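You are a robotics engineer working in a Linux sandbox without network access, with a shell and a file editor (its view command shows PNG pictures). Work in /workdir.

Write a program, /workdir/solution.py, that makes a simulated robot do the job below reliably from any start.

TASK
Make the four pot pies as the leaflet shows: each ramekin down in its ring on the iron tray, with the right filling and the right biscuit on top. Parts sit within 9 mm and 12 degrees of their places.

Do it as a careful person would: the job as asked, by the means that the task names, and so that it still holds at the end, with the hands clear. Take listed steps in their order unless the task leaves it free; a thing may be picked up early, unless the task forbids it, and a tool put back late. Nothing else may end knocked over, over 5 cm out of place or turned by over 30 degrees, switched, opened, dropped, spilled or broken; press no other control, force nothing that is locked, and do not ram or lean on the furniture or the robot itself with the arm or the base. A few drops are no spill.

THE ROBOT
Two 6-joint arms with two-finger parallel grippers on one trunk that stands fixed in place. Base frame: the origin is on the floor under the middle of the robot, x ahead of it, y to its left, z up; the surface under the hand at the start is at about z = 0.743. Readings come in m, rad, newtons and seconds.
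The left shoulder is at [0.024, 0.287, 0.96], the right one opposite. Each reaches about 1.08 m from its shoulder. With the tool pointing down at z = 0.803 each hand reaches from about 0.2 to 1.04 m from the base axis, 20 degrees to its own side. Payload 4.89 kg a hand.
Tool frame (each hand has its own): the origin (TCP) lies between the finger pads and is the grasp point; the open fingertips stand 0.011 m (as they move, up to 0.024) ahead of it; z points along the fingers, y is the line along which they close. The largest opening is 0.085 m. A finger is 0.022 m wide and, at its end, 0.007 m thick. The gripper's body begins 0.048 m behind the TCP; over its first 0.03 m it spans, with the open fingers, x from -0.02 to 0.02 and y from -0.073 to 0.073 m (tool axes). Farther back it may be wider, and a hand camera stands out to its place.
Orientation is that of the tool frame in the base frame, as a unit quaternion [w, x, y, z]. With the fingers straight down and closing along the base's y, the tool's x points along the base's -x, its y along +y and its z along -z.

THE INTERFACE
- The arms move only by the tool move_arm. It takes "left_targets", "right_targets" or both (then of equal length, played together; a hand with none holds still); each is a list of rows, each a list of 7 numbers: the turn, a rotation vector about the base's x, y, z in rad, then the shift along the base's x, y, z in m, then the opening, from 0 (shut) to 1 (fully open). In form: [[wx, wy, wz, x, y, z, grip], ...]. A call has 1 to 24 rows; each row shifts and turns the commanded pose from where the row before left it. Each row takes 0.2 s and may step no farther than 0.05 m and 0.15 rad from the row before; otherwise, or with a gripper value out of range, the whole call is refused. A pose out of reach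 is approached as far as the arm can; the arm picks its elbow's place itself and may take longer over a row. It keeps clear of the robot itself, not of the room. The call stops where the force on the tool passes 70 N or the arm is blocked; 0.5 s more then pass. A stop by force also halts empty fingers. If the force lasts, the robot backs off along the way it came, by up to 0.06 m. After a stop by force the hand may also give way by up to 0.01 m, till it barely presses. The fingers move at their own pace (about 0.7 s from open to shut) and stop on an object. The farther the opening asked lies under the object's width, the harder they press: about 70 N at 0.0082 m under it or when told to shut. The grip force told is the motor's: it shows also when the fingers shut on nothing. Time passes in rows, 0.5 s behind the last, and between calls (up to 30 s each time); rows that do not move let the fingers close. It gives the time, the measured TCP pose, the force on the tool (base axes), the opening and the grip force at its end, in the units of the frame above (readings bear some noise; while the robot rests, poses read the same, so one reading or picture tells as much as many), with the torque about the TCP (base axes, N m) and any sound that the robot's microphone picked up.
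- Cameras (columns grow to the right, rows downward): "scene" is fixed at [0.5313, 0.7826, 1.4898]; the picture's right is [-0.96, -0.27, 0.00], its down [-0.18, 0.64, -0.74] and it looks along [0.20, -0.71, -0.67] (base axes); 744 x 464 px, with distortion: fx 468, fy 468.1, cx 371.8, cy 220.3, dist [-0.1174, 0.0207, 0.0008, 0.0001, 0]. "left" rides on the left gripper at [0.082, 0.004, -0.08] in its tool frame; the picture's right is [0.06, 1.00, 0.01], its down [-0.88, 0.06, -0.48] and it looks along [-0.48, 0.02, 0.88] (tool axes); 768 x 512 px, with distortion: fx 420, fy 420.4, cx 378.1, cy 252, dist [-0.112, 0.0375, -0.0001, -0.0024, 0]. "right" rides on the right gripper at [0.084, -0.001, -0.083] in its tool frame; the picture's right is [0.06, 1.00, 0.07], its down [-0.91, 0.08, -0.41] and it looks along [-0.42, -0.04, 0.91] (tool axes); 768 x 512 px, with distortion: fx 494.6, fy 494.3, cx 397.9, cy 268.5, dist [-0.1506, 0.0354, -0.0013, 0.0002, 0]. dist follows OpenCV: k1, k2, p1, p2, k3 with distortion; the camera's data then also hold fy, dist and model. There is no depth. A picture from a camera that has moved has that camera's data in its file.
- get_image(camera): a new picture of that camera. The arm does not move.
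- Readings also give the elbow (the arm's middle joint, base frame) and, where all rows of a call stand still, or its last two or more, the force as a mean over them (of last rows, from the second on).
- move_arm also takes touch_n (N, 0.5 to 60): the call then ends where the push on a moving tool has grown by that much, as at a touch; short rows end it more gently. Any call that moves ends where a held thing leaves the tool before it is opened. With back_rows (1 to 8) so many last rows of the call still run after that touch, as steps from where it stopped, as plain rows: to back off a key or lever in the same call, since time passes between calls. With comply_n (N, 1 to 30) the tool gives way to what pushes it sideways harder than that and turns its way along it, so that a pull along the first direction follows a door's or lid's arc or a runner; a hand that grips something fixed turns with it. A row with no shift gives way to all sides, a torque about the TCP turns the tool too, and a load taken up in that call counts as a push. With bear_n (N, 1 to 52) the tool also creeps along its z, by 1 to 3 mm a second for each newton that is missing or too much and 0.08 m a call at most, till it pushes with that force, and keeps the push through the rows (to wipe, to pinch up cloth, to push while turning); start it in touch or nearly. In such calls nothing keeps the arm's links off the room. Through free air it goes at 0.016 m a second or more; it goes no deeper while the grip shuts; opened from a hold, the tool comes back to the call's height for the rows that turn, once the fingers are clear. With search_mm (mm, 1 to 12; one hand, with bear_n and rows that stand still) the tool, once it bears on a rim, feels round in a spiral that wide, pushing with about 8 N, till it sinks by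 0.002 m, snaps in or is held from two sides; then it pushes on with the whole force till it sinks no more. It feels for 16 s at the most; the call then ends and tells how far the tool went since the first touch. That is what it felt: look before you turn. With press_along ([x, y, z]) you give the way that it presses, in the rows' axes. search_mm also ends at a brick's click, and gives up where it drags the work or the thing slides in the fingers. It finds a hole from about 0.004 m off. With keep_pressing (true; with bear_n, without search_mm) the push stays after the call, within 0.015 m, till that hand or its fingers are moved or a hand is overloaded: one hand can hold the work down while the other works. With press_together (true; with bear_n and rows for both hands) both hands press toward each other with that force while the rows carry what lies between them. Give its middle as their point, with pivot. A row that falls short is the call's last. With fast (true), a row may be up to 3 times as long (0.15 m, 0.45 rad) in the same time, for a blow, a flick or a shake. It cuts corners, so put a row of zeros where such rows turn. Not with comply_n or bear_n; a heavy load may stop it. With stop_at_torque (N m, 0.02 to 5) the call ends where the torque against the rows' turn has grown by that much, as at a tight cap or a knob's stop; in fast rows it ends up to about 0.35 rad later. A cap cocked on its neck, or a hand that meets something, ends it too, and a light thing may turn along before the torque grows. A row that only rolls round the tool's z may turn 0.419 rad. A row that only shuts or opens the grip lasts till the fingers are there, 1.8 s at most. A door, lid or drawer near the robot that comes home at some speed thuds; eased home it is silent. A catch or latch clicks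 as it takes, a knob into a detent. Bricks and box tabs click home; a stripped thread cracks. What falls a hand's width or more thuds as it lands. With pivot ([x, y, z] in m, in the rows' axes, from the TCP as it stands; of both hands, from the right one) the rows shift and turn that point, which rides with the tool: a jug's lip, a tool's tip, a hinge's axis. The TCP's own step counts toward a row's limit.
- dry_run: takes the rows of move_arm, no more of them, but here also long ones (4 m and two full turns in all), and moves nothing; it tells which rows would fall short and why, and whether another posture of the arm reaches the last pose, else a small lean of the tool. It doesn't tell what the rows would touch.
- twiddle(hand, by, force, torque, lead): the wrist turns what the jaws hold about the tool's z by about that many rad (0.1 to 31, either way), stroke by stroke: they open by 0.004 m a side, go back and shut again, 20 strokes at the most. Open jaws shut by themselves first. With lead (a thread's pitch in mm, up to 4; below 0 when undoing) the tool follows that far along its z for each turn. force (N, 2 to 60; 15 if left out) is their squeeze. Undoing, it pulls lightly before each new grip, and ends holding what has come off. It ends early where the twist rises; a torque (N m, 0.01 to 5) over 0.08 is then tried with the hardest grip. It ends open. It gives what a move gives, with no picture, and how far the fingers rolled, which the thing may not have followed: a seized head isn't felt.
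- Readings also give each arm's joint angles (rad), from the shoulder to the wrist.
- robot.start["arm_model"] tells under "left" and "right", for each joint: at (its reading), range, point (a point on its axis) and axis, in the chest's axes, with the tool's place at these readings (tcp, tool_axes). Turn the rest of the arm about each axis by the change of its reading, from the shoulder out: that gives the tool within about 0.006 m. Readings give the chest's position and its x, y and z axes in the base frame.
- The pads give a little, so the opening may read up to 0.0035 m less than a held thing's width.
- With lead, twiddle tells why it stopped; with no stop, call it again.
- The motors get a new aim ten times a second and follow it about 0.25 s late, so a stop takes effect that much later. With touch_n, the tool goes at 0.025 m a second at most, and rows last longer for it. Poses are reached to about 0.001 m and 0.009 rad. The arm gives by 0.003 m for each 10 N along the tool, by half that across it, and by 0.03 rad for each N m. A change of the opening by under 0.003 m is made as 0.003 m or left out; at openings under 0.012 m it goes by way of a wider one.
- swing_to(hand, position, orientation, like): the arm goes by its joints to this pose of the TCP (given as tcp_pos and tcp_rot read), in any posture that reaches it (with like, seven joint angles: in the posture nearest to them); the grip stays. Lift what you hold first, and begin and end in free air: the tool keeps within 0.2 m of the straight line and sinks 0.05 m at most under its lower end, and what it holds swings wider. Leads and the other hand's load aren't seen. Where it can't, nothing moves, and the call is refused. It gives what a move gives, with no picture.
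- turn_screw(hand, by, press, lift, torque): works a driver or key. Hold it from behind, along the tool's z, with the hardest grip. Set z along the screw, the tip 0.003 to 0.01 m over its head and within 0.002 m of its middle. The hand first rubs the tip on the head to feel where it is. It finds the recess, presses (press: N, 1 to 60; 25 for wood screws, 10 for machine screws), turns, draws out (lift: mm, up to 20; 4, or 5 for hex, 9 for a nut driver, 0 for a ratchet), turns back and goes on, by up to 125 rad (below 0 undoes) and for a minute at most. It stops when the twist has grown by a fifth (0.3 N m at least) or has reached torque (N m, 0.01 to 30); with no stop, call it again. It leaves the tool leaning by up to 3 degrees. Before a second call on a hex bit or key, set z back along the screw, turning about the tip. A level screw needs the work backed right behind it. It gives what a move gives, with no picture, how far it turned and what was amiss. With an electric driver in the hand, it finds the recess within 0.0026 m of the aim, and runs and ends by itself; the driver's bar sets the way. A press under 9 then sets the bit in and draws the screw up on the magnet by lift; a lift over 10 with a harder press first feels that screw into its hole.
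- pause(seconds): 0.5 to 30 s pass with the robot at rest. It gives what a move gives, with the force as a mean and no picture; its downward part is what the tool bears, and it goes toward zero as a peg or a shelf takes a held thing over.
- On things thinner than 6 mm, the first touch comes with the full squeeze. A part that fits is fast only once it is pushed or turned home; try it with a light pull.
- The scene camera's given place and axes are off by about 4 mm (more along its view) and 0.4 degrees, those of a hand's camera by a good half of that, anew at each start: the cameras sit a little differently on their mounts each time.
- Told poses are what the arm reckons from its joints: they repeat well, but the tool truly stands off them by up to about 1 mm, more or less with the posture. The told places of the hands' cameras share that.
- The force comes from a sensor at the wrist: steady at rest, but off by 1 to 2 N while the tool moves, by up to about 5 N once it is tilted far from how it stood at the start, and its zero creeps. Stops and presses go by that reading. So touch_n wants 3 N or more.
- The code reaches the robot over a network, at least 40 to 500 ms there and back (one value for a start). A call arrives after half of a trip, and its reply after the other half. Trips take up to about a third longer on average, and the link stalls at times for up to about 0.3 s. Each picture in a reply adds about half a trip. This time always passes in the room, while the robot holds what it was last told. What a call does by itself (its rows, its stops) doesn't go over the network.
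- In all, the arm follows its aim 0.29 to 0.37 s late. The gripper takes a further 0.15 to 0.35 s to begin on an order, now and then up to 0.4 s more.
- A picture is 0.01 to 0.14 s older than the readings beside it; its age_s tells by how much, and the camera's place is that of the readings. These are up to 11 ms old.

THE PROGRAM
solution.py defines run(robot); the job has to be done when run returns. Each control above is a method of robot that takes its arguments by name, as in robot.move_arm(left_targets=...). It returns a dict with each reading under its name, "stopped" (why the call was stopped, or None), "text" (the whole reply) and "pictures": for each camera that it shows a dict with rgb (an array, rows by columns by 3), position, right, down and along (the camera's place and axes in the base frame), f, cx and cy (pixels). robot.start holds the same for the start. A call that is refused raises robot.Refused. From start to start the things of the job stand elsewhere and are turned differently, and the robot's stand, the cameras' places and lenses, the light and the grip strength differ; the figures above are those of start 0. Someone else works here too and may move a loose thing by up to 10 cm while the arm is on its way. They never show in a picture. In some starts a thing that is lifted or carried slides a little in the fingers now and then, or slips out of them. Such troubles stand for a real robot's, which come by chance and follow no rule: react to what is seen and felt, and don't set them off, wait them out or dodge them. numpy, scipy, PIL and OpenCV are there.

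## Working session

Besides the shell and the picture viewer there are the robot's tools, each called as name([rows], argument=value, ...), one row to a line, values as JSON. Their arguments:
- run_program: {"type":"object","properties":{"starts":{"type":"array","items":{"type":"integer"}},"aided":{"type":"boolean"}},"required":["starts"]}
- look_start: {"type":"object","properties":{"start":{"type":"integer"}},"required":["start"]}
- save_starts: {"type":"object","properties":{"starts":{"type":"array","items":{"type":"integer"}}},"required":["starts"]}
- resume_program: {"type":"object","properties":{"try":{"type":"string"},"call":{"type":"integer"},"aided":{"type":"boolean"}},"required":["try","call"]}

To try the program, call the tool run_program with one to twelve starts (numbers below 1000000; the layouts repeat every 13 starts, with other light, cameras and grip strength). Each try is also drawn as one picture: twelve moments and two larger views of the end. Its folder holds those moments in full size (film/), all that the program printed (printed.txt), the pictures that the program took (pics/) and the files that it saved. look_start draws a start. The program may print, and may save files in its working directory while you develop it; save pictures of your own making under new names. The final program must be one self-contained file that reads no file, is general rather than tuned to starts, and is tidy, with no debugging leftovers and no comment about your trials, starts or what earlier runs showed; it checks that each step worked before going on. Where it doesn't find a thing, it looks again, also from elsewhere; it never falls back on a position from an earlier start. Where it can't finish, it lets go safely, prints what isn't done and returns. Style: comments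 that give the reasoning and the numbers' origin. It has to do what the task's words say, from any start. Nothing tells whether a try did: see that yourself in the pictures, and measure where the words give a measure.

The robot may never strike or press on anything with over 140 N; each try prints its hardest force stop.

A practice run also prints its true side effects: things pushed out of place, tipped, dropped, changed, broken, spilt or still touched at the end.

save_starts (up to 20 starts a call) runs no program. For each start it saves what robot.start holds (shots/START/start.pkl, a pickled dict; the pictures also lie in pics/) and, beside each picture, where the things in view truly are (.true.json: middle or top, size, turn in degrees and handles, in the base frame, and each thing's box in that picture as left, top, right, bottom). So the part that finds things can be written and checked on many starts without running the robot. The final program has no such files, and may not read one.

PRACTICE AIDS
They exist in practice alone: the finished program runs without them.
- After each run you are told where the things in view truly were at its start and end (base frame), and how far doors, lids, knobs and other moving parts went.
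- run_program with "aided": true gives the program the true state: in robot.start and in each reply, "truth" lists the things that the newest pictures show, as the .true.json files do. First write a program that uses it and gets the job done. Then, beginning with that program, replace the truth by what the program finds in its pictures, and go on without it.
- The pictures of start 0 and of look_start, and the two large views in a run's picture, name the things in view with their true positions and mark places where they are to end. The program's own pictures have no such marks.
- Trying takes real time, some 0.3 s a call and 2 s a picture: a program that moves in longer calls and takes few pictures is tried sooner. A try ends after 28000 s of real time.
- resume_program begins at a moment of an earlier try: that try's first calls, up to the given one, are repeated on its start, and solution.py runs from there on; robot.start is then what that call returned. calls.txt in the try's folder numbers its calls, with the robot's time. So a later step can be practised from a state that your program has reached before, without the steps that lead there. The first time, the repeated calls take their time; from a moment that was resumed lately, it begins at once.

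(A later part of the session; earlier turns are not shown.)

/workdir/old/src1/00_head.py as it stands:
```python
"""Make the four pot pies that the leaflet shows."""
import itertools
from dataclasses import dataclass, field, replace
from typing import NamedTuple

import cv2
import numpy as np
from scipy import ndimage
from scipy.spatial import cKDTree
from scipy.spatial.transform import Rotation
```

View /workdir/view/a.png

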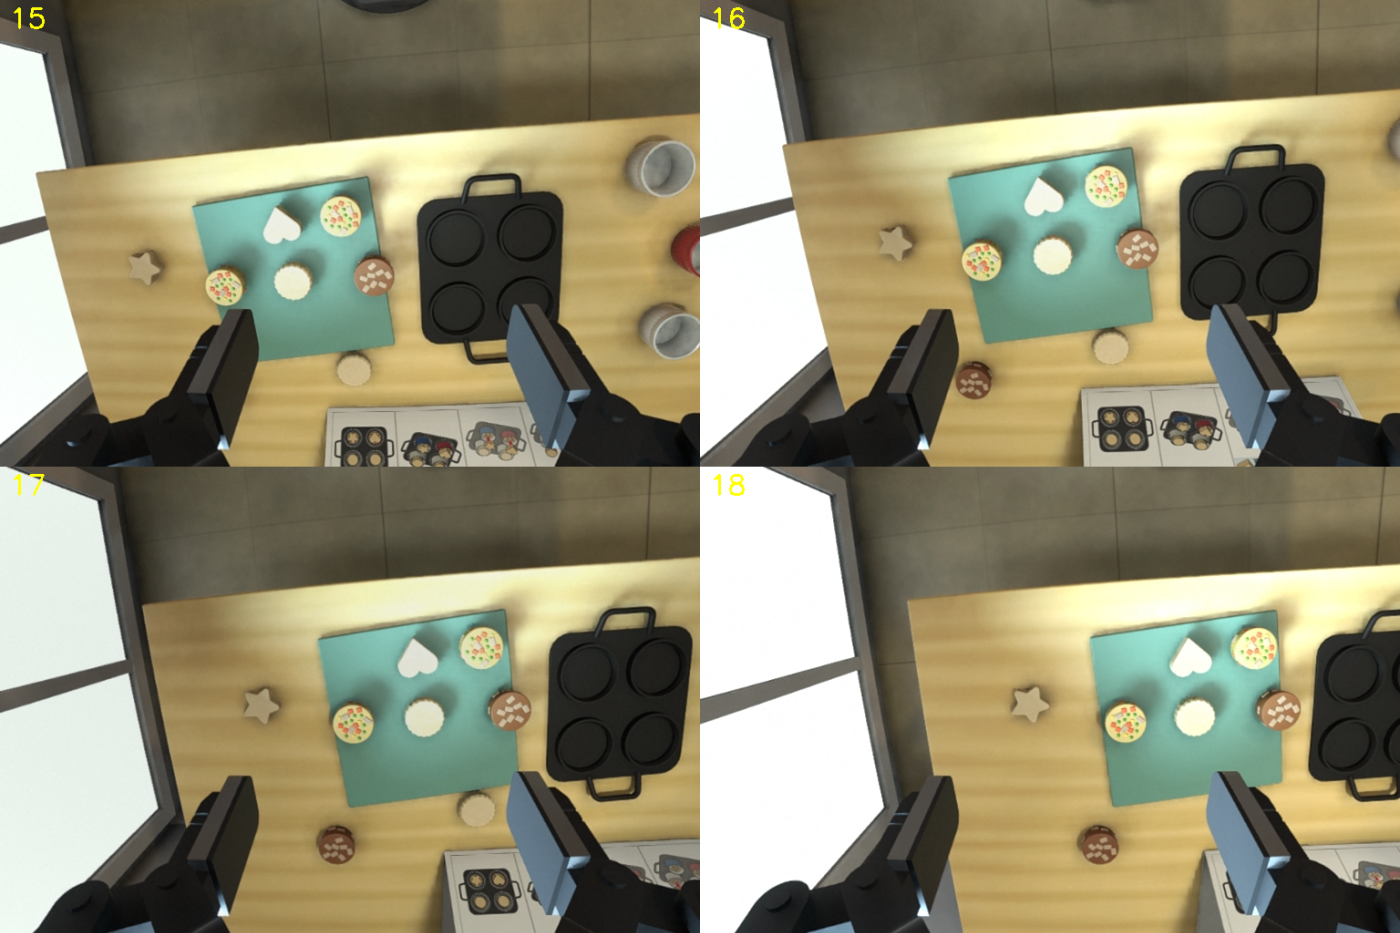

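```bash
cd /workdir; cat build.sh; wc -l src/*; cat src/00_head.py src/10_camera.py src/20_kit.py
```

```text
#!/bin/sh
cd /workdir; cat src/*.py > dev/sol.py
[ "$1" = go ] && cp dev/sol.py solution.py
[ "$1" = dbg ] && cat dev/sol.py dev/debug.py > solution.py
true
   21 src/00_head.py
  266 src/10_camera.py
  196 src/20_kit.py
  178 src/22_find.py
   58 src/24_tall.py
   92 src/26_leaflet.py
  156 src/30_arm.py
  110 src/40_plan.py
  155 src/50_table.py
  324 src/60_job.py
 1556 total
"""Make the four pot pies that the leaflet shows.

The hand cameras first survey the table for the tray, the parts, the leaflet and whatever
stands in the way. The leaflet tells which part goes into which ring. The parts are then put in
one by one, in the order of its steps. Each is looked at again before it is gripped, measured
in the fingers before it is put down, and checked in its place afterwards. A part that has moved,
has slipped out or sits badly is looked for and fetched again.

Units are metres, radians and newtons; places are in the base frame unless said otherwise.
"""
import contextlib
import copy
import itertools
from dataclasses import dataclass, replace
from typing import NamedTuple

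import cv2
import numpy as np
from scipy import ndimage
from scipy.spatial import Delaunay, cKDTree
from scipy.spatial.transform import Rotation


# ---------------------------------------------------------------- geometry

UP = np.array([0.0, 0.0, 1.0])


def wrap(angle, period=2 * np.pi):
    """The angle nearest to zero that differs from this one by whole periods."""
    return (angle + period / 2) % period - period / 2


def heading(angle):
    return np.array([np.cos(angle), np.sin(angle), 0.0])


def apart(a, b):
    """Distance between two places as seen from above."""
    return float(np.hypot(a[0] - b[0], a[1] - b[1]))


def within(place, area):
    return all(area[0] <= place[:2]) and all(place[:2] <= area[1])


def placement(position=(0, 0, 0), turn=(0, 0, 0)):
    """A frame, as a 4 x 4 matrix, from a position and a rotation vector."""
    frame = np.eye(4)
    frame[:3, :3], frame[:3, 3] = cv2.Rodrigues(np.array(turn, float))[0], position
    return frame


def moved(points, frame):
    """Points given in a frame, as seen from outside it. Pairs lie in its x-y plane."""
    points = np.asarray(points)
    return points @ frame[:3, :points.shape[-1]].T + frame[:3, 3]


def arc(centre, radius, start=0.0, end=2 * np.pi):
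    angles = np.linspace(start, end, 49)
    return np.c_[centre[0] + radius * np.cos(angles), centre[1] + radius * np.sin(angles)]


def circle(radius):
    return arc((0, 0), radius)


def at_height(points, z):
    return np.c_[points, np.full(len(points), z)]


def ground_grid(area, z, cell):
    """Points that fill a rectangle, given by two corners, at one height."""
    x, y = np.meshgrid(*[np.arange(low, high, cell) for low, high in np.transpose(area)], indexing="ij")
    return np.stack([x, y, np.full_like(x, z)], -1)


def trace(corners, count):
    """An edge model of a polyline: evenly spaced points, each paired with one just beyond it."""
    run = np.r_[0, np.cumsum(np.linalg.norm(np.diff(corners, axis=0), axis=1))]
    stations = (np.arange(count)[:, None] + [0.5, 0.6]) * run[-1] / count
    return np.stack([np.interp(stations, run, column) for column in np.transpose(corners)], -1)


# ---------------------------------------------------------------- the gripper's shape

MAX_OPENING = 0.085
PAD_HALF_WIDTH = 0.011
PAD_THICKNESS = 0.007


def tip_ahead(opening):
    """How far the fingertips stand ahead of the TCP.

    The fingers swing on 57 mm links, so they advance on a circle as they shut,
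    from about 11 mm to 24 mm as the robot's data say.
    """
    sideways = 0.0376 - (MAX_OPENING - opening) / 2
    return np.sqrt(0.05715 ** 2 - sideways ** 2) - 0.0326


def finger_boxes(opening):
    """Points (tool frame) that outline boxes round each finger's pad, back and knuckle."""
    inner, tip = opening / 2, tip_ahead(opening)
    # Half the width, the extent outwards from the pad's face, the extent back from the tip.
    boxes = [(PAD_HALF_WIDTH, (0.0, PAD_THICKNESS), (0.0, 0.038)),
             (0.009, (0.0, 0.015), (0.005, 0.04)),
             (0.02, (-0.002, 0.034), (0.037, 0.056)),
             (0.02, (-0.016, 0.034), (0.052, 0.07))]
    return np.array([[(x, side * (inner + y), tip - z) for x in (-half, 0, half) for y in outwards for z in back]
                     for side in (-1, 1) for half, outwards, back in boxes])


def pad_edges(opening):
    """The straight edges of both pads that the hand camera sees against the background.

    Measured in hand camera pictures: the rubber stands 0.55 mm inside the told opening, a pad
    is 6.4 mm thick, and the outline crosses its rounded corner 2.8 mm short of the tip.
    """
    far, near, tip = -0.0101, 0.0116, tip_ahead(opening) + 0.00035
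    corner_x, corner_z = 0.0112, tip - 0.0028
    edges = []
    for side in (-1, 1):
        inner = side * (opening / 2 - 0.00055)
        outer = inner + side * 0.0064
        edges += [trace([[0.006, inner, tip], [-0.006, inner, tip]], 8),
                  trace([[far, inner, tip - 0.005], [far, inner, tip - 0.028]], 14),
                  trace([[near, outer, tip - 0.004], [near, outer, tip - 0.007]], 3),
                  trace([[corner_x, inner + side * 0.001, corner_z],
                         [corner_x, outer - side * 0.001, corner_z]], 8)]
    return np.concatenate(edges)


# ---------------------------------------------------------------- pictures

class View:
    """A hand camera's picture, with the camera's place and lens."""

    def __init__(self, picture, side, tool, opening):
        self.side, self.tool = side, tool
        self.position = np.array(picture["position"], float)
        self.axes = np.array([picture["right"], picture["down"], picture["along"]], float)
        self.focal = np.array([picture["f"], picture.get("fy", picture["f"])])
        self.centre = np.array([picture["cx"], picture["cy"]])
        self.distortion = np.array(picture.get("dist", np.zeros(5)), float)
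        # In logarithms an edge is as strong in shadow as in light, whatever the colour cast.
        # The 12 grey levels keep the grain in black areas from counting.
        self.log = np.log(cv2.GaussianBlur(np.asarray(picture["rgb"], np.float32), (0, 0), 0.9) + 12)
        self.grey = self.log.mean(2)
        self.clear = np.zeros(self.grey.shape, np.uint8)
        self.clear[3:-3, 3:-3] = 1
        if opening is not None:
            self.hide(moved(finger_boxes(opening), tool))

    def displacement(self, mount):
        """What a mount's error, a shift and a turn about the TCP in tool axes, does to the camera."""
        return self.tool @ placement(mount[:3], mount[3:]) @ np.linalg.inv(self.tool)

    def correct(self, mount):
        frame = self.displacement(mount)
        self.position, self.axes = moved(self.position, frame), self.axes @ frame[:3, :3].T

    def as_if_corrected(self, points, mount):
        """Moving the points the other way looks the same as moving the camera."""
        return moved(points, np.linalg.inv(self.displacement(mount)))

    def hide(self, bodies):
        """Stop trusting the pixels that these convex bodies cover, each given by its points."""
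        self.clear = self.clear.copy()
        for points in bodies:
            hull = cv2.convexHull(self.project(points).round().astype(np.int32))
            cv2.fillConvexPoly(self.clear, hull, 0)
            cv2.polylines(self.clear, [hull], True, 0, 7)

    def without(self, *bodies):
        view = copy.copy(self)
        view.hide(bodies)
        return view

    def project(self, points):
        local = (np.asarray(points) - self.position) @ self.axes.T
        flat = local[..., :2] / np.maximum(local[..., 2:], 1e-3)
        x, y = np.moveaxis(np.clip(flat, -10, 10), -1, 0)
        k1, k2, p1, p2, k3 = self.distortion
        r2 = np.minimum(x * x + y * y, 2.2)  # the lens formula holds only out to the corners
        gain = 1 + r2 * (k1 + r2 * (k2 + r2 * k3))
        bent = np.stack([x * gain + 2 * p1 * x * y + p2 * (r2 + 2 * x * x),
                         y * gain + p1 * (r2 + 2 * y * y) + 2 * p2 * x * y], -1)
        return bent * self.focal + self.centre

    def sees(self, points):
        return sample(self.clear, self.project(points), cv2.INTER_NEAREST) > 0

    def colours(self, points):
        """Log colours at those of the points that are in view."""
        return sample(self.log, self.project(points))[self.sees(points)]


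def sample(image, pixels, method=cv2.INTER_LINEAR):
    """The image's values at a list or a grid of pixels; zero outside the image."""
    grid = pixels.astype(np.float32).reshape(len(pixels), -1, 2)
    pieces = np.array_split(grid, len(grid) // 30000 + 1)  # OpenCV counts rows in 16 bits
    values = np.concatenate([cv2.remap(image, piece, None, method) for piece in pieces])
    return values.reshape(pixels.shape[:-1] + image.shape[2:])


def nearest_edges(view, edges, span, roughness):
    """Look up to span metres to either side of each model edge for an edge in the picture.

    Gives the pixels found, the normals along which they were sought, which model edges
    are in view, and which of these found an edge. The normals measure in pixels or in units
    of the model's roughness, whichever is coarser.
    """
    pixels, beyond = np.moveaxis(view.project(edges), 1, 0)
    along = (beyond - pixels) / (np.linalg.norm(beyond - pixels, axis=1, keepdims=True) + 1e-12)
    normals = along[:, ::-1] * [1, -1]
    per_metre = view.focal[0] / np.median(np.linalg.norm(edges[:, 0] - view.position, axis=1))
    reach = max(2, int(round(span * per_metre)))
    steps = np.arange(-reach - 2, reach + 3)
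    lines = pixels[:, None] + steps[:, None] * normals[:, None]
    # Back from logarithms here, which would shift a blurred edge towards its dark side.
    profile = np.exp(sum(sample(view.log, lines + k * along[:, None]) for k in (-1.5, 0, 1.5)) / 3)
    profile /= profile.mean(1, keepdims=True)
    slope = np.linalg.norm(profile[:, 2:] - profile[:, :-2], axis=2)
    before, here, after = slope[:, :-2], slope[:, 1:-1], slope[:, 2:]
    clear = sample(view.clear, lines, cv2.INTER_NEAREST)[:, 2:-2] > 0
    # Grain and wood figure give slopes up to about 0.025. The root lets a faint edge
    # close by win over a strong one farther off.
    peak = (here >= before) & (here > after) & (here > 0.03) & clear
    merit = peak * np.sqrt(here) * np.exp(-(steps[2:-2] / reach) ** 2)
    best = (np.arange(len(edges)), merit.argmax(1))
    bend = np.minimum(before[best] - 2 * here[best] + after[best], -1e-6)
    offset = steps[2:-2][best[1]] + np.clip((before[best] - after[best]) / (2 * bend), -1, 1)
    in_view = clear[:, reach]
    return pixels + offset[:, None] * normals, normals / max(1, roughness * per_metre), in_view, in_view & peak[best]


def fit_edges(views, model, doubt, span, roughness=0.0005):
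    """Find the parameters for which the model's edges, one set for each view, lie on edges in the pictures.

    doubt is how far each parameter may plausibly be from zero, span how far off the edges may
    be at first. Gives the parameters and the share of the edges in view that bears them out.
    """
    doubt = np.array(doubt, float)
    change = np.zeros(len(doubt))  # in units of doubt

    def misses(trial):
        return np.concatenate([((view.project(edges[:, 0]) - pixels) * normals).sum(1)[found]
                               for view, edges, (pixels, normals, _, found)
                               in zip(views, model(trial * doubt), matches)])

    for width in np.geomspace(span, 0.001, 6 if span > 0.003 else 4):
        matches = [nearest_edges(view, edges, width, roughness) for view, edges in zip(views, model(change * doubt))]
        miss = misses(change)
        if len(miss) < 15:
            return 0 * doubt, 0.0
        slopes = np.stack([misses(change + 0.01 * axis) - miss for axis in np.eye(len(doubt))], 1) / 0.01
        for _ in range(4):
            # Cauchy weights: edges that belong to something else lose their say.
            weights = 1 / (1 + (miss / max(0.8, 1.5 * np.median(np.abs(miss)))) ** 2)
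            step = np.linalg.solve((slopes.T * weights) @ slopes + np.eye(len(doubt)),
                                   -(slopes.T * weights) @ miss - change)
            change, miss = change + step, miss + slopes @ step
    return change * doubt, (np.abs(miss) < 1.5).sum() / sum(match[2].sum() for match in matches)


def calibrate_mount(pictures, side, tool, opening):
    """A hand camera's error on its mount, from where it sees its own finger pads; zero if it doesn't.

    The pictures share one opening; tool is the hand's frame for the first of them. Their
    per-pixel upper quartile keeps the dark fingers sharp and blurs the rest to a bright ground.
    """
    blend = np.percentile([picture["rgb"] for picture in pictures], 75, axis=0)
    view = View({**pictures[0], "rgb": blend}, side, tool, None)
    pads = moved(pad_edges(opening), tool)

    def fit(guess):
        change, support = fit_edges([view], lambda change: [view.as_if_corrected(pads, guess + change)],
                                    [0.004] * 3 + [0.006] * 3, 0.004, roughness=0)
        return guess + change, support

    # The robot's data allow about 2.5 mm and 0.25 degrees. That is enough to mistake one
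    # edge of a pad for another, hence several first guesses.
    guesses = [np.array([x, y, 0, 0, 0, 0]) for x, y in itertools.product((0, -0.004, 0.004), repeat=2)]
    mount, support = max(map(fit, guesses), key=lambda result: result[1])
    return mount if support > 0.7 else np.zeros(6)


# ---------------------------------------------------------------- the kit

# Sizes are those of the kit with 74 mm ramekins, measured in hand camera pictures.
# A kit is larger or smaller as a whole; its scale is taken from the tray.
OUTLINE_POINTS, PLATE_POINTS = 70, 140  # on the outline of a part, and of the tray


class Grip(NamedTuple):
    """A way to hold a part, in the part's own axes."""
    line: float  # heading of the line along which the fingers close
    middle: tuple  # between the pads
    width: float
    cant: float = 0.0  # lean of the gripped faces


@dataclass(eq=False)
class Shape:
    """What all things of one sort have in common. A part's origin is the middle of its top."""
    edges: np.ndarray
    radius: float = 0.0
    height: float = 0.0
    taper: float = 1.0  # size of its foot against that of its outline
    grips: tuple = ()
    period: float = None  # the turn after which it looks the same again; None if it is round
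    crown: float = 0.0  # radius within which its top hides the edges behind it

    @property
    def outline(self):
        return self.edges[:OUTLINE_POINTS, 0, :2]


def top_edges(outline, depth=0.0):
    """An edge model of a level outline that lies so far under a part's top."""
    return trace(at_height(outline, -depth), OUTLINE_POINTS)


def heart_outline():
    """Two lobes and a point along -y, about the middle of the smallest circle round it."""
    right = np.r_[[[0.0, -0.0285]], arc((0.012, 0.0073), 0.0141, -0.705, 2.59)]
    return np.r_[right, right[-2::-1] * [-1, 1]]


def star_outline():
    """Five rounded points, one of them along +y."""
    notch = 0.0163 * heading(0.3 * np.pi)[:2]
    point = np.r_[[notch], arc((0.0, 0.0225), 0.004, 0.5, np.pi - 0.5)]
    return np.concatenate([moved(point, placement(turn=0.4 * np.pi * k * UP))[:, :2] for k in range(5)] + [[notch]])


def tray_edges():
    """The outline of the plate, halfway up its side, and of the two handle bars."""
    corner = 0.0306
    plate = np.concatenate([arc((TRAY_HALF - corner) * signs, corner, k * np.pi / 2, (k + 1) * np.pi / 2)
                            for k, signs in enumerate([(1, 1), (-1, 1), (-1, -1), (1, -1)])])
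    bars = [trace([[x, -0.025, 0.0205], [x, 0.025, 0.0205]], 6) for x in (-0.1452, -0.1382, 0.1382, 0.1452)]
    return np.concatenate([trace(at_height(np.r_[plate, plate[:1]], 0.0018), PLATE_POINTS)] + bars)


# A ramekin is nearly as wide as the open hand, so it is held by its wall, which tapers by 4 degrees.
RAMEKIN = Shape(np.r_[top_edges(circle(0.0369), 0.0006), top_edges(circle(0.0338), 0.0006)],
                radius=0.0371, height=0.0413, taper=0.895, grips=(Grip(0, (0.0344, 0), 0.005, 0.07),))
FILLING = Shape(top_edges(circle(0.02725), 0.0013),
                radius=0.0275, height=0.0273, taper=0.89, grips=(Grip(0, (0, 0), 0.055),))
# The upper edge of the round biscuit's bevel fades in some light, so it counts only a third.
ROUND = Shape(np.r_[top_edges(circle(0.0267), 0.0037), top_edges(circle(0.0249))[::3]],
              radius=0.0268, height=0.0186, taper=0.945, grips=(Grip(0, (0, 0), 0.0533),), crown=0.0245)
# Each of these grips has one pad on a straight side or on two points, so the biscuit can't swivel.
HEART = Shape(top_edges(heart_outline()), radius=0.0285, height=0.0186, taper=0.99, period=2 * np.pi,
              grips=(Grip(-0.705, (-0.005, 0.0014), 0.0473), Grip(0.705, (0.005, 0.0014), 0.0473),
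                     Grip(np.pi / 2, (0, -0.0036), 0.0505)))
STAR = Shape(top_edges(star_outline()), radius=0.028, height=0.0186, taper=0.99, period=0.4 * np.pi,
             grips=(Grip(np.pi / 2, (0, 0.003), 0.049),))
SHAPES = {"white ramekin": RAMEKIN, "red ramekin": RAMEKIN, "blue ramekin": RAMEKIN,
          "gravy filling": FILLING, "vegetable filling": FILLING,
          "round biscuit": ROUND, "heart biscuit": HEART, "star biscuit": STAR}

RAMEKIN_FLOOR = 0.005
TRAY_FLOOR = 0.005
BOARD_THICKNESS = 0.008
# The tray's origin is the middle of its underside, and its x runs through the handles. The rings
# are listed as the leaflet shows them from above: back left, back right, front left, front right.
TRAY_HALF = np.array([0.11235, 0.10465])
TRAY = Shape(tray_edges(), period=np.pi)
RINGS = np.array([[x, y, TRAY_FLOOR] for y in (0.0496, -0.0496) for x in (-0.0523, 0.0523)])

WELL_SEEN = 0.7  # share of an outline; true ones reach 0.8 to 1, chance ones about 0.6


@dataclass(eq=False)
class Thing:
    """A part, the tray or the leaflet, at a place."""
    shape: Shape
    scale: float
    frame: np.ndarray
    name: str = None
    support: float = 0.0  # share of its outline that the pictures bear out

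    @property
    def position(self):
        return self.frame[:3, 3]

    @property
    def foot(self):
        return self.at([0, 0, -self.shape.height])

    @property
    def yaw(self):
        return np.arctan2(self.frame[1, 0] - self.frame[0, 1], self.frame[0, 0] + self.frame[1, 1])

    @property
    def slant(self):
        return np.arccos(min(1.0, self.frame[2, 2]))

    @property
    def radius(self):
        return self.shape.radius * self.scale

    @property
    def height(self):
        return self.shape.height * self.scale

    def at(self, points):
        return moved(np.asarray(points) * self.scale, self.frame)

    def edges(self):
        return self.at(self.shape.edges)

    def edges_shown(self, view):
        """The edges that its own top doesn't hide from the camera, in its own axes."""
        points = self.shape.edges[:, 0]
        sight = moved(view.position, np.linalg.inv(self.frame)) - points
        through_top = points - sight * points[:, 2:] / sight[:, 2:]
        return self.shape.edges[np.linalg.norm(through_top, axis=1) >= self.shape.crown]

    def near_foot(self, view):
        """The edges of its foot that face the camera, in its own axes."""
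        foot = self.shape.edges[:OUTLINE_POINTS] * self.shape.taper * [1, 1, 0] - self.shape.height * UP
        outwards = np.cross(foot[:, 1] - foot[:, 0], UP)
        sight = moved(view.position, np.linalg.inv(self.frame)) - foot[:, 0]
        facing = (outwards * sight).sum(1) / np.linalg.norm(outwards, axis=1) / np.linalg.norm(sight, axis=1)
        return foot[facing > 0.25]

    def hull(self):
        """Points round its top and its foot."""
        return self.at(np.concatenate([at_height(self.shape.outline[::2], z) for z in (0, -self.shape.height)]))

    def disc(self, inner, outer):
        """Points spread over its top, between two shares of its radius."""
        return self.at(np.concatenate([arc((0, 0), share * self.shape.radius, share, share + 2 * np.pi)
                                       for share in np.linspace(inner, outer, 12)]))

    def moved_by(self, frame):
        return replace(self, frame=frame @ self.frame)

    def levelled(self):
        """Without a slant so small that it may be the cameras' error."""
        return replace(self, frame=placement(self.position, self.yaw * UP)) if self.slant < np.radians(6) else self

    def turned(self, angle):
        return replace(self, frame=self.frame @ placement(turn=angle * UP))

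    def facing(self, yaw):
        """The same thing with its axes named so that its yaw comes nearest to this one."""
        period = self.shape.period
        return self.turned(round((yaw - self.yaw) / period) * period if period else yaw - self.yaw)

    def nudged(self, change):
        """Shifted, turned (both in its own axes) and grown by seven small numbers."""
        return replace(self, frame=self.frame @ placement(change[:3], change[3:6]), scale=self.scale * (1 + change[6]))

    def fitted(self, views, span, rise=0.003, lean=0.05, growth=0.0):
        """Moved by up to about span, so that its outline lies on the pictures' edges.

        The other numbers say how far off its height, its slant and its size may be.
        """
        doubt = [2 * span, 2 * span, rise, lean, lean, 0.2 if self.shape.period else 0.0, growth]
        shown = [self.edges_shown(view) for view in views]
        change, support = fit_edges(views, lambda change: list(map(self.nudged(change).at, shown)), doubt, span)
        return replace(self.nudged(change), support=support)

    def gone_from(self, views):
        """Whether the views show a fair stretch of where its outline should be, and it isn't there."""
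        shown = sum(view.sees(self.edges()[:, 0]).sum() for view in views)
        return shown > 25 and self.fitted(views, 0.003, rise=0, lean=0).support < 0.65

    def seen_by(self, views):
        """The views that show more than half of its outline, nearest first."""
        return sorted((view for view in views if view.sees(self.edges()[:, 0]).mean() > 0.55),
                      key=lambda view: apart(view.position, self.position))


def best_seen(things):
    """The thing whose outline fits best; None if none fits well."""
    return max((thing for thing in things if thing.support > WELL_SEEN), key=lambda thing: thing.support, default=None)
```

```bash
cd /workdir; cat src/22_find.py src/24_tall.py
```

```text
# ---------------------------------------------------------------- finding the kit

# The table in front of the robot, as far as the arms can work on it or touch things on it.
WORK_AREA = np.array([[0.5, -0.8], [1.25, 0.8]])
ROUGH_TABLE_Z = 0.743  # from the robot's data, good to a centimetre or so
CELL = 0.00125  # of the top views: about one pixel of a picture taken from survey height


def top_views(views, grid, grey=False):
    """Each picture as it looks on a level grid: the block of cells that it reaches, its log
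    colours there, and which of those cells are in view."""
    coarse = 8  # projecting every eighth point and interpolating is as exact and much faster
    rows, columns = (np.arange(0, n, coarse) + (coarse - 1) / 2 for n in grid.shape[:2])
    points = (grid[0, 0] + rows[:, None, None] * (grid[1, 0] - grid[0, 0])
              + columns[:, None] * (grid[0, 1] - grid[0, 0]))
    between_points = np.s_[coarse // 2:-coarse // 2, coarse // 2:-coarse // 2]
    for view in views:
        left, top, width, height = cv2.boundingRect(view.sees(points).astype(np.uint8))
        if width:
            pixels = view.project(points[top:top + height, left:left + width]).astype(np.float32)
            block = np.s_[top * coarse:(top + height) * coarse, left * coarse:(left + width) * coarse]
            seen = np.zeros(grid[block].shape[:2], np.uint8)
            pixels = cv2.resize(pixels, None, fx=coarse, fy=coarse)[:seen.shape[0], :seen.shape[1]]
            seen[between_points] = sample(view.clear, pixels, cv2.INTER_NEAREST)[between_points]
            yield block, sample(view.grey if grey else view.log, pixels), seen


def peaks(score, floor, spacing, most):
    """Indices of the highest local maxima of a map that lie above floor."""
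    tops = np.argwhere((score == ndimage.maximum_filter(score, spacing)) & (score > floor))
    return sorted(map(tuple, tops), key=lambda index: -score[index])[:most]


def edge_field(views, grid):
    """Edge directions on a level plane, averaged over the views.

    Directions are kept as doubled angles, so that dark-to-light and light-to-dark agree, and
    strength saturates, so that a pale biscuit on pale wood counts like anything else. Edges
    that lie at another height fall on other cells in each view and average out.
    """
    total = np.zeros(grid.shape[:2] + (2,), np.float32)
    count = np.zeros(grid.shape[:2], np.float32)
    for block, image, seen in top_views(views, grid):
        gx, gy = cv2.Sobel(image, -1, 0, 1), cv2.Sobel(image, -1, 1, 0)
        xx, yy, xy = (np.einsum("ijk,ijk->ij", *pair) for pair in ((gx, gx), (gy, gy), (gx, gy)))
        grain = 4 * np.median((xx + yy)[::3, ::3]) + 0.005
        total[block] += np.dstack([xx - yy, 2 * xy]) * (seen / (xx + yy + grain))[..., None]
        count[block] += seen
    return total / np.maximum(count, 1)[..., None]


def outline_score(directions, edges):
    """For each cell, how well an outline centred there runs along the edges (at most 1)."""
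    cells = np.round(edges[:, 0, :2] / CELL).astype(int)
    half = np.abs(cells).max() + 2
    dx, dy, _ = (edges[:, 1] - edges[:, 0]).T
    across = 2 * np.arctan2(dx, -dy)
    kernel = np.zeros((2 * half + 1, 2 * half + 1, 2), np.float32)
    np.add.at(kernel, tuple(cells.T + half), np.c_[np.cos(across), np.sin(across)] / len(edges))
    kernel = cv2.GaussianBlur(kernel, (0, 0), 0.6)
    return sum(cv2.filter2D(directions[..., k], -1, kernel[..., k], borderType=cv2.BORDER_CONSTANT)
               for k in range(2))


def name_in(view, part, shaded=False):
    """Tell a part by its outline and colours; None if the colours fit no part of that outline.

    Colours are compared only within the picture, which cancels both the light and the camera's
    cast. Each limit lies about halfway between what the sorts of parts measure. In the
    shade of a hand close by, a biscuit is even only in hue.
    """
    points = part.disc(0.1, 0.45 if part.shape.period else 0.8)
    points = points[view.sees(points)]
    if len(points) < 200:
        return None
    face = view.colours(points)
    lightness = np.median(face[:, 0]) - np.percentile(view.log[::8, ::8, 0], 85)
    if part.shape is RAMEKIN:
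        # Ramekins are white inside, with their colour on the rim. The tray's rings have
        # much the same outline, but are black.
        redness = (np.median(view.colours(part.disc(0.94, 0.965)), 0) - np.median(face, 0)) @ [1, 0, -1]
        colour = "red" if redness > 0.28 else "blue" if redness < -0.13 else "white"
        return f"{colour} ramekin" if lightness > -1.0 else None
    ramp = np.c_[points[:, :2] - part.position[:2], np.ones(len(points))]
    red, green, _ = (face - ramp @ np.linalg.lstsq(ramp, face, rcond=None)[0]).T  # without shadows
    pale, usual, carrot = np.percentile(red - green, [4, 50, 94])
    dark, middle, light = np.percentile(green, [10, 50, 90])
    if part.shape is FILLING:
        return ("vegetable filling" if carrot - usual > 0.24 else
                "gravy filling" if light - middle > 0.17 and usual - pale > 0.05 else None)
    plain = carrot - pale < 0.14 if shaded else carrot - pale < 0.08 and light - dark < 0.2 and lightness > -0.5
    return next(name for name in SHAPES if SHAPES[name] is part.shape) if plain else None


def identified(part, views):
    """The part under the name that most of the views give it."""
    votes = [name_in(view, part) for view in views]
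    return replace(part, name=max(votes, key=votes.count))


def rivals(a, b):
    """Whether two parts would take up the same room. Food may lie on other food, or in a ramekin."""
    low, high = sorted((a, b), key=lambda part: part.position[2])
    rise = high.position[2] - low.position[2]
    if (a.shape is RAMEKIN) == (b.shape is RAMEKIN):
        clash = rise < 0.7 * high.height
    else:  # a filling's top is 9 mm under the rim, and a biscuit stands out over it
        clash = high.shape is RAMEKIN and (low.shape is not FILLING or rise > 0.015)
    return clash and apart(a.position, b.position) < max(a.radius, b.radius)


def find_parts(views, scale, area, floors):
    """All parts that stand in the area on one of these heights."""
    found, fields = [], {}
    for shape, floor in itertools.product(dict.fromkeys(SHAPES.values()), floors):
        z = floor + shape.height * scale
        grid = ground_grid(area, z, CELL)
        if z not in fields:
            fields[z] = edge_field(views, grid)
        score, yaws = np.zeros((2,) + grid.shape[:2], np.float32)
        # Steps of 8 degrees leave a point of the star at most 2 mm off.
        for yaw in np.arange(0, shape.period, np.radians(8)) if shape.period else [0.0]:
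            turned = outline_score(fields[z], moved(shape.edges * scale, placement(turn=yaw * UP)))
            yaws[turned > score] = yaw
            score = np.maximum(score, turned)
        for index in peaks(score, 0.18, 15, 10):
            part = Thing(shape, scale, placement(grid[index], yaws[index] * UP))
            near = part.seen_by(views)[:8]
            # Where only a few views have to agree, chance fits better.
            if len(near) >= 2 and (part := part.fitted(near, 0.002)).support > 0.88 - 0.03 * len(near):
                found.append(identified(part, near))
    parts = []
    while best := best_seen(part for part in found if part.name):
        parts.append(best)
        found = [part for part in found if not rivals(part, best)]
    return parts


def align_views(views, tray):
    """Let the tray's outline, seen from many sides, fix what the finger pads leave open:
    each camera's turn about the TCP. Gives the tray and each side's further mount error."""
    def mounts(change):
        return {"left": np.r_[0, 0, 0, change[7:10]], "right": np.r_[0, 0, 0, change[10:]]}

    def model(change):
        return [view.as_if_corrected(tray.nudged(change).edges(), mounts(change)[view.side]) for view in near]

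    near = tray.seen_by(views)
    change, support = fit_edges(near, model, [0.01, 0.01, 0.02, 0, 0, 0.1, 0.04] + [0.005] * 6, 0.015)
    return replace(tray.nudged(change), support=support), mounts(change)


def find_tray(views):
    """The tray is a dark patch on a lighter ground whose outline fits.

    Gives what align_views gives, or None if there is no tray.
    """
    cell = 0.005
    grid = ground_grid(WORK_AREA, ROUGH_TABLE_Z, cell)
    light, count = np.zeros((2,) + grid.shape[:2])
    for block, image, seen in top_views(views, grid):
        light[block] += image.max(2) * seen
        count[block] += seen
    light /= np.maximum(count, 1)
    light[count == 0] = np.median(light[count > 0])
    darker = ndimage.gaussian_filter(light, 0.14 / cell) - ndimage.gaussian_filter(light, 0.06 / cell)
    guesses = []
    for index, yaw in itertools.product(peaks(darker, 0.05, 20, 4), np.radians(np.arange(0, 180, 18))):
        tray = Thing(TRAY, 1.03, placement(grid[index], yaw * UP))
        if nearest := tray.seen_by(views)[:1]:  # one view only, since they don't agree closely yet
            for span in (0.035, 0.005):
                tray = tray.fitted(nearest, span, rise=0, lean=0, growth=0.05)
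            if tray.support > WELL_SEEN and tray.seen_by(views):
                guesses.append(align_views(views, tray))
    # The plate is nearly square, so it takes all the views to tell it from one a quarter turn off.
    return max(guesses, key=lambda guess: guess[0].support, default=None)


# ---------------------------------------------------------------- whatever else stands on the table

# Agreement at which a point may be, and surely is, on some thing. Rims and caps reach 0.35 to 0.75.
LIKELY, SURE = 0.17, 0.28


def agreement(views, grid):
    """How well the views agree on the edges at each point of a level grid (at most 1).

    The survey moves along y, so edges that run along y would agree at any height and are left out.
    """
    total_x, total_y, squares, count = np.zeros((4,) + grid.shape[:2], np.float32)
    for block, image, seen in top_views(views, grid, grey=True):
        gx, gy = cv2.Sobel(image, -1, 0, 1) * seen, cv2.Sobel(image, -1, 1, 0) * seen
        # Every edge that stands out from the grain, whose slope is about 0.12, counts alike.
        strength = np.abs(gy) / np.sqrt(cv2.blur(gy ** 2, (7, 7)) + 0.12 ** 2)
        gain = strength / (cv2.magnitude(gx, gy) + 1e-6)
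        total_x[block] += gain * gx
        total_y[block] += gain * gy
        squares[block] += strength ** 2
        count[block] += seen
    # The mean product over all pairs of views. Three views or fewer agree by chance too easily.
    products = (total_x ** 2 + total_y ** 2 - squares) / np.maximum(count * (count - 1), 8)
    return cv2.GaussianBlur(products, (0, 0), 3)


def solid_points(views, table_z):
    """Points on the surfaces of things, up to a tall bottle's height, and how sure each is."""
    layers = []
    for z in table_z + np.arange(0, 0.29, 0.0035):
        grid = ground_grid(WORK_AREA, z, 0.002)
        score = agreement(views, grid)[::3, ::3]
        layers.append(np.c_[grid[::3, ::3][score > LIKELY], score[score > LIKELY]])
    points, score = np.concatenate(layers)[:, :3], np.concatenate(layers)[:, 3]
    # Chance agreements borrow edges that belong to a better point on the same line of sight.
    wins, sightings = np.zeros((2, len(points)))
    for view in views:
        seen = view.sees(points)
        cells = tuple((view.project(points[seen]) / 8).astype(int).T[::-1])
        best = np.zeros(view.clear[::8, ::8].shape)
        np.maximum.at(best, cells, score[seen])
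        wins[seen] += score[seen] > 0.8 * best[cells]
        sightings += seen
    kept = wins >= np.maximum(2, sightings / 2)
    return points[kept], score[kept]


def tall_things(points, score, table_z):
    """The highest point in each 15 mm square that holds something taller than the kit's parts."""
    tall = points[:, 2] > table_z + 0.07
    points, sure = points[tall], points[tall & (score > SURE)]
    # A cap or a rim gives dozens of sure points, chance only two or three.
    sure = sure[cKDTree(sure).query_ball_point(sure, 0.025, return_length=True) >= 8]
    points = points[cKDTree(sure[:, :2]).query(points[:, :2])[0] < 0.02]
    points = points[np.argsort(-points[:, 2])]
    return points[np.unique(np.round(points[:, :2] / 0.015), axis=0, return_index=True)[1]]
```

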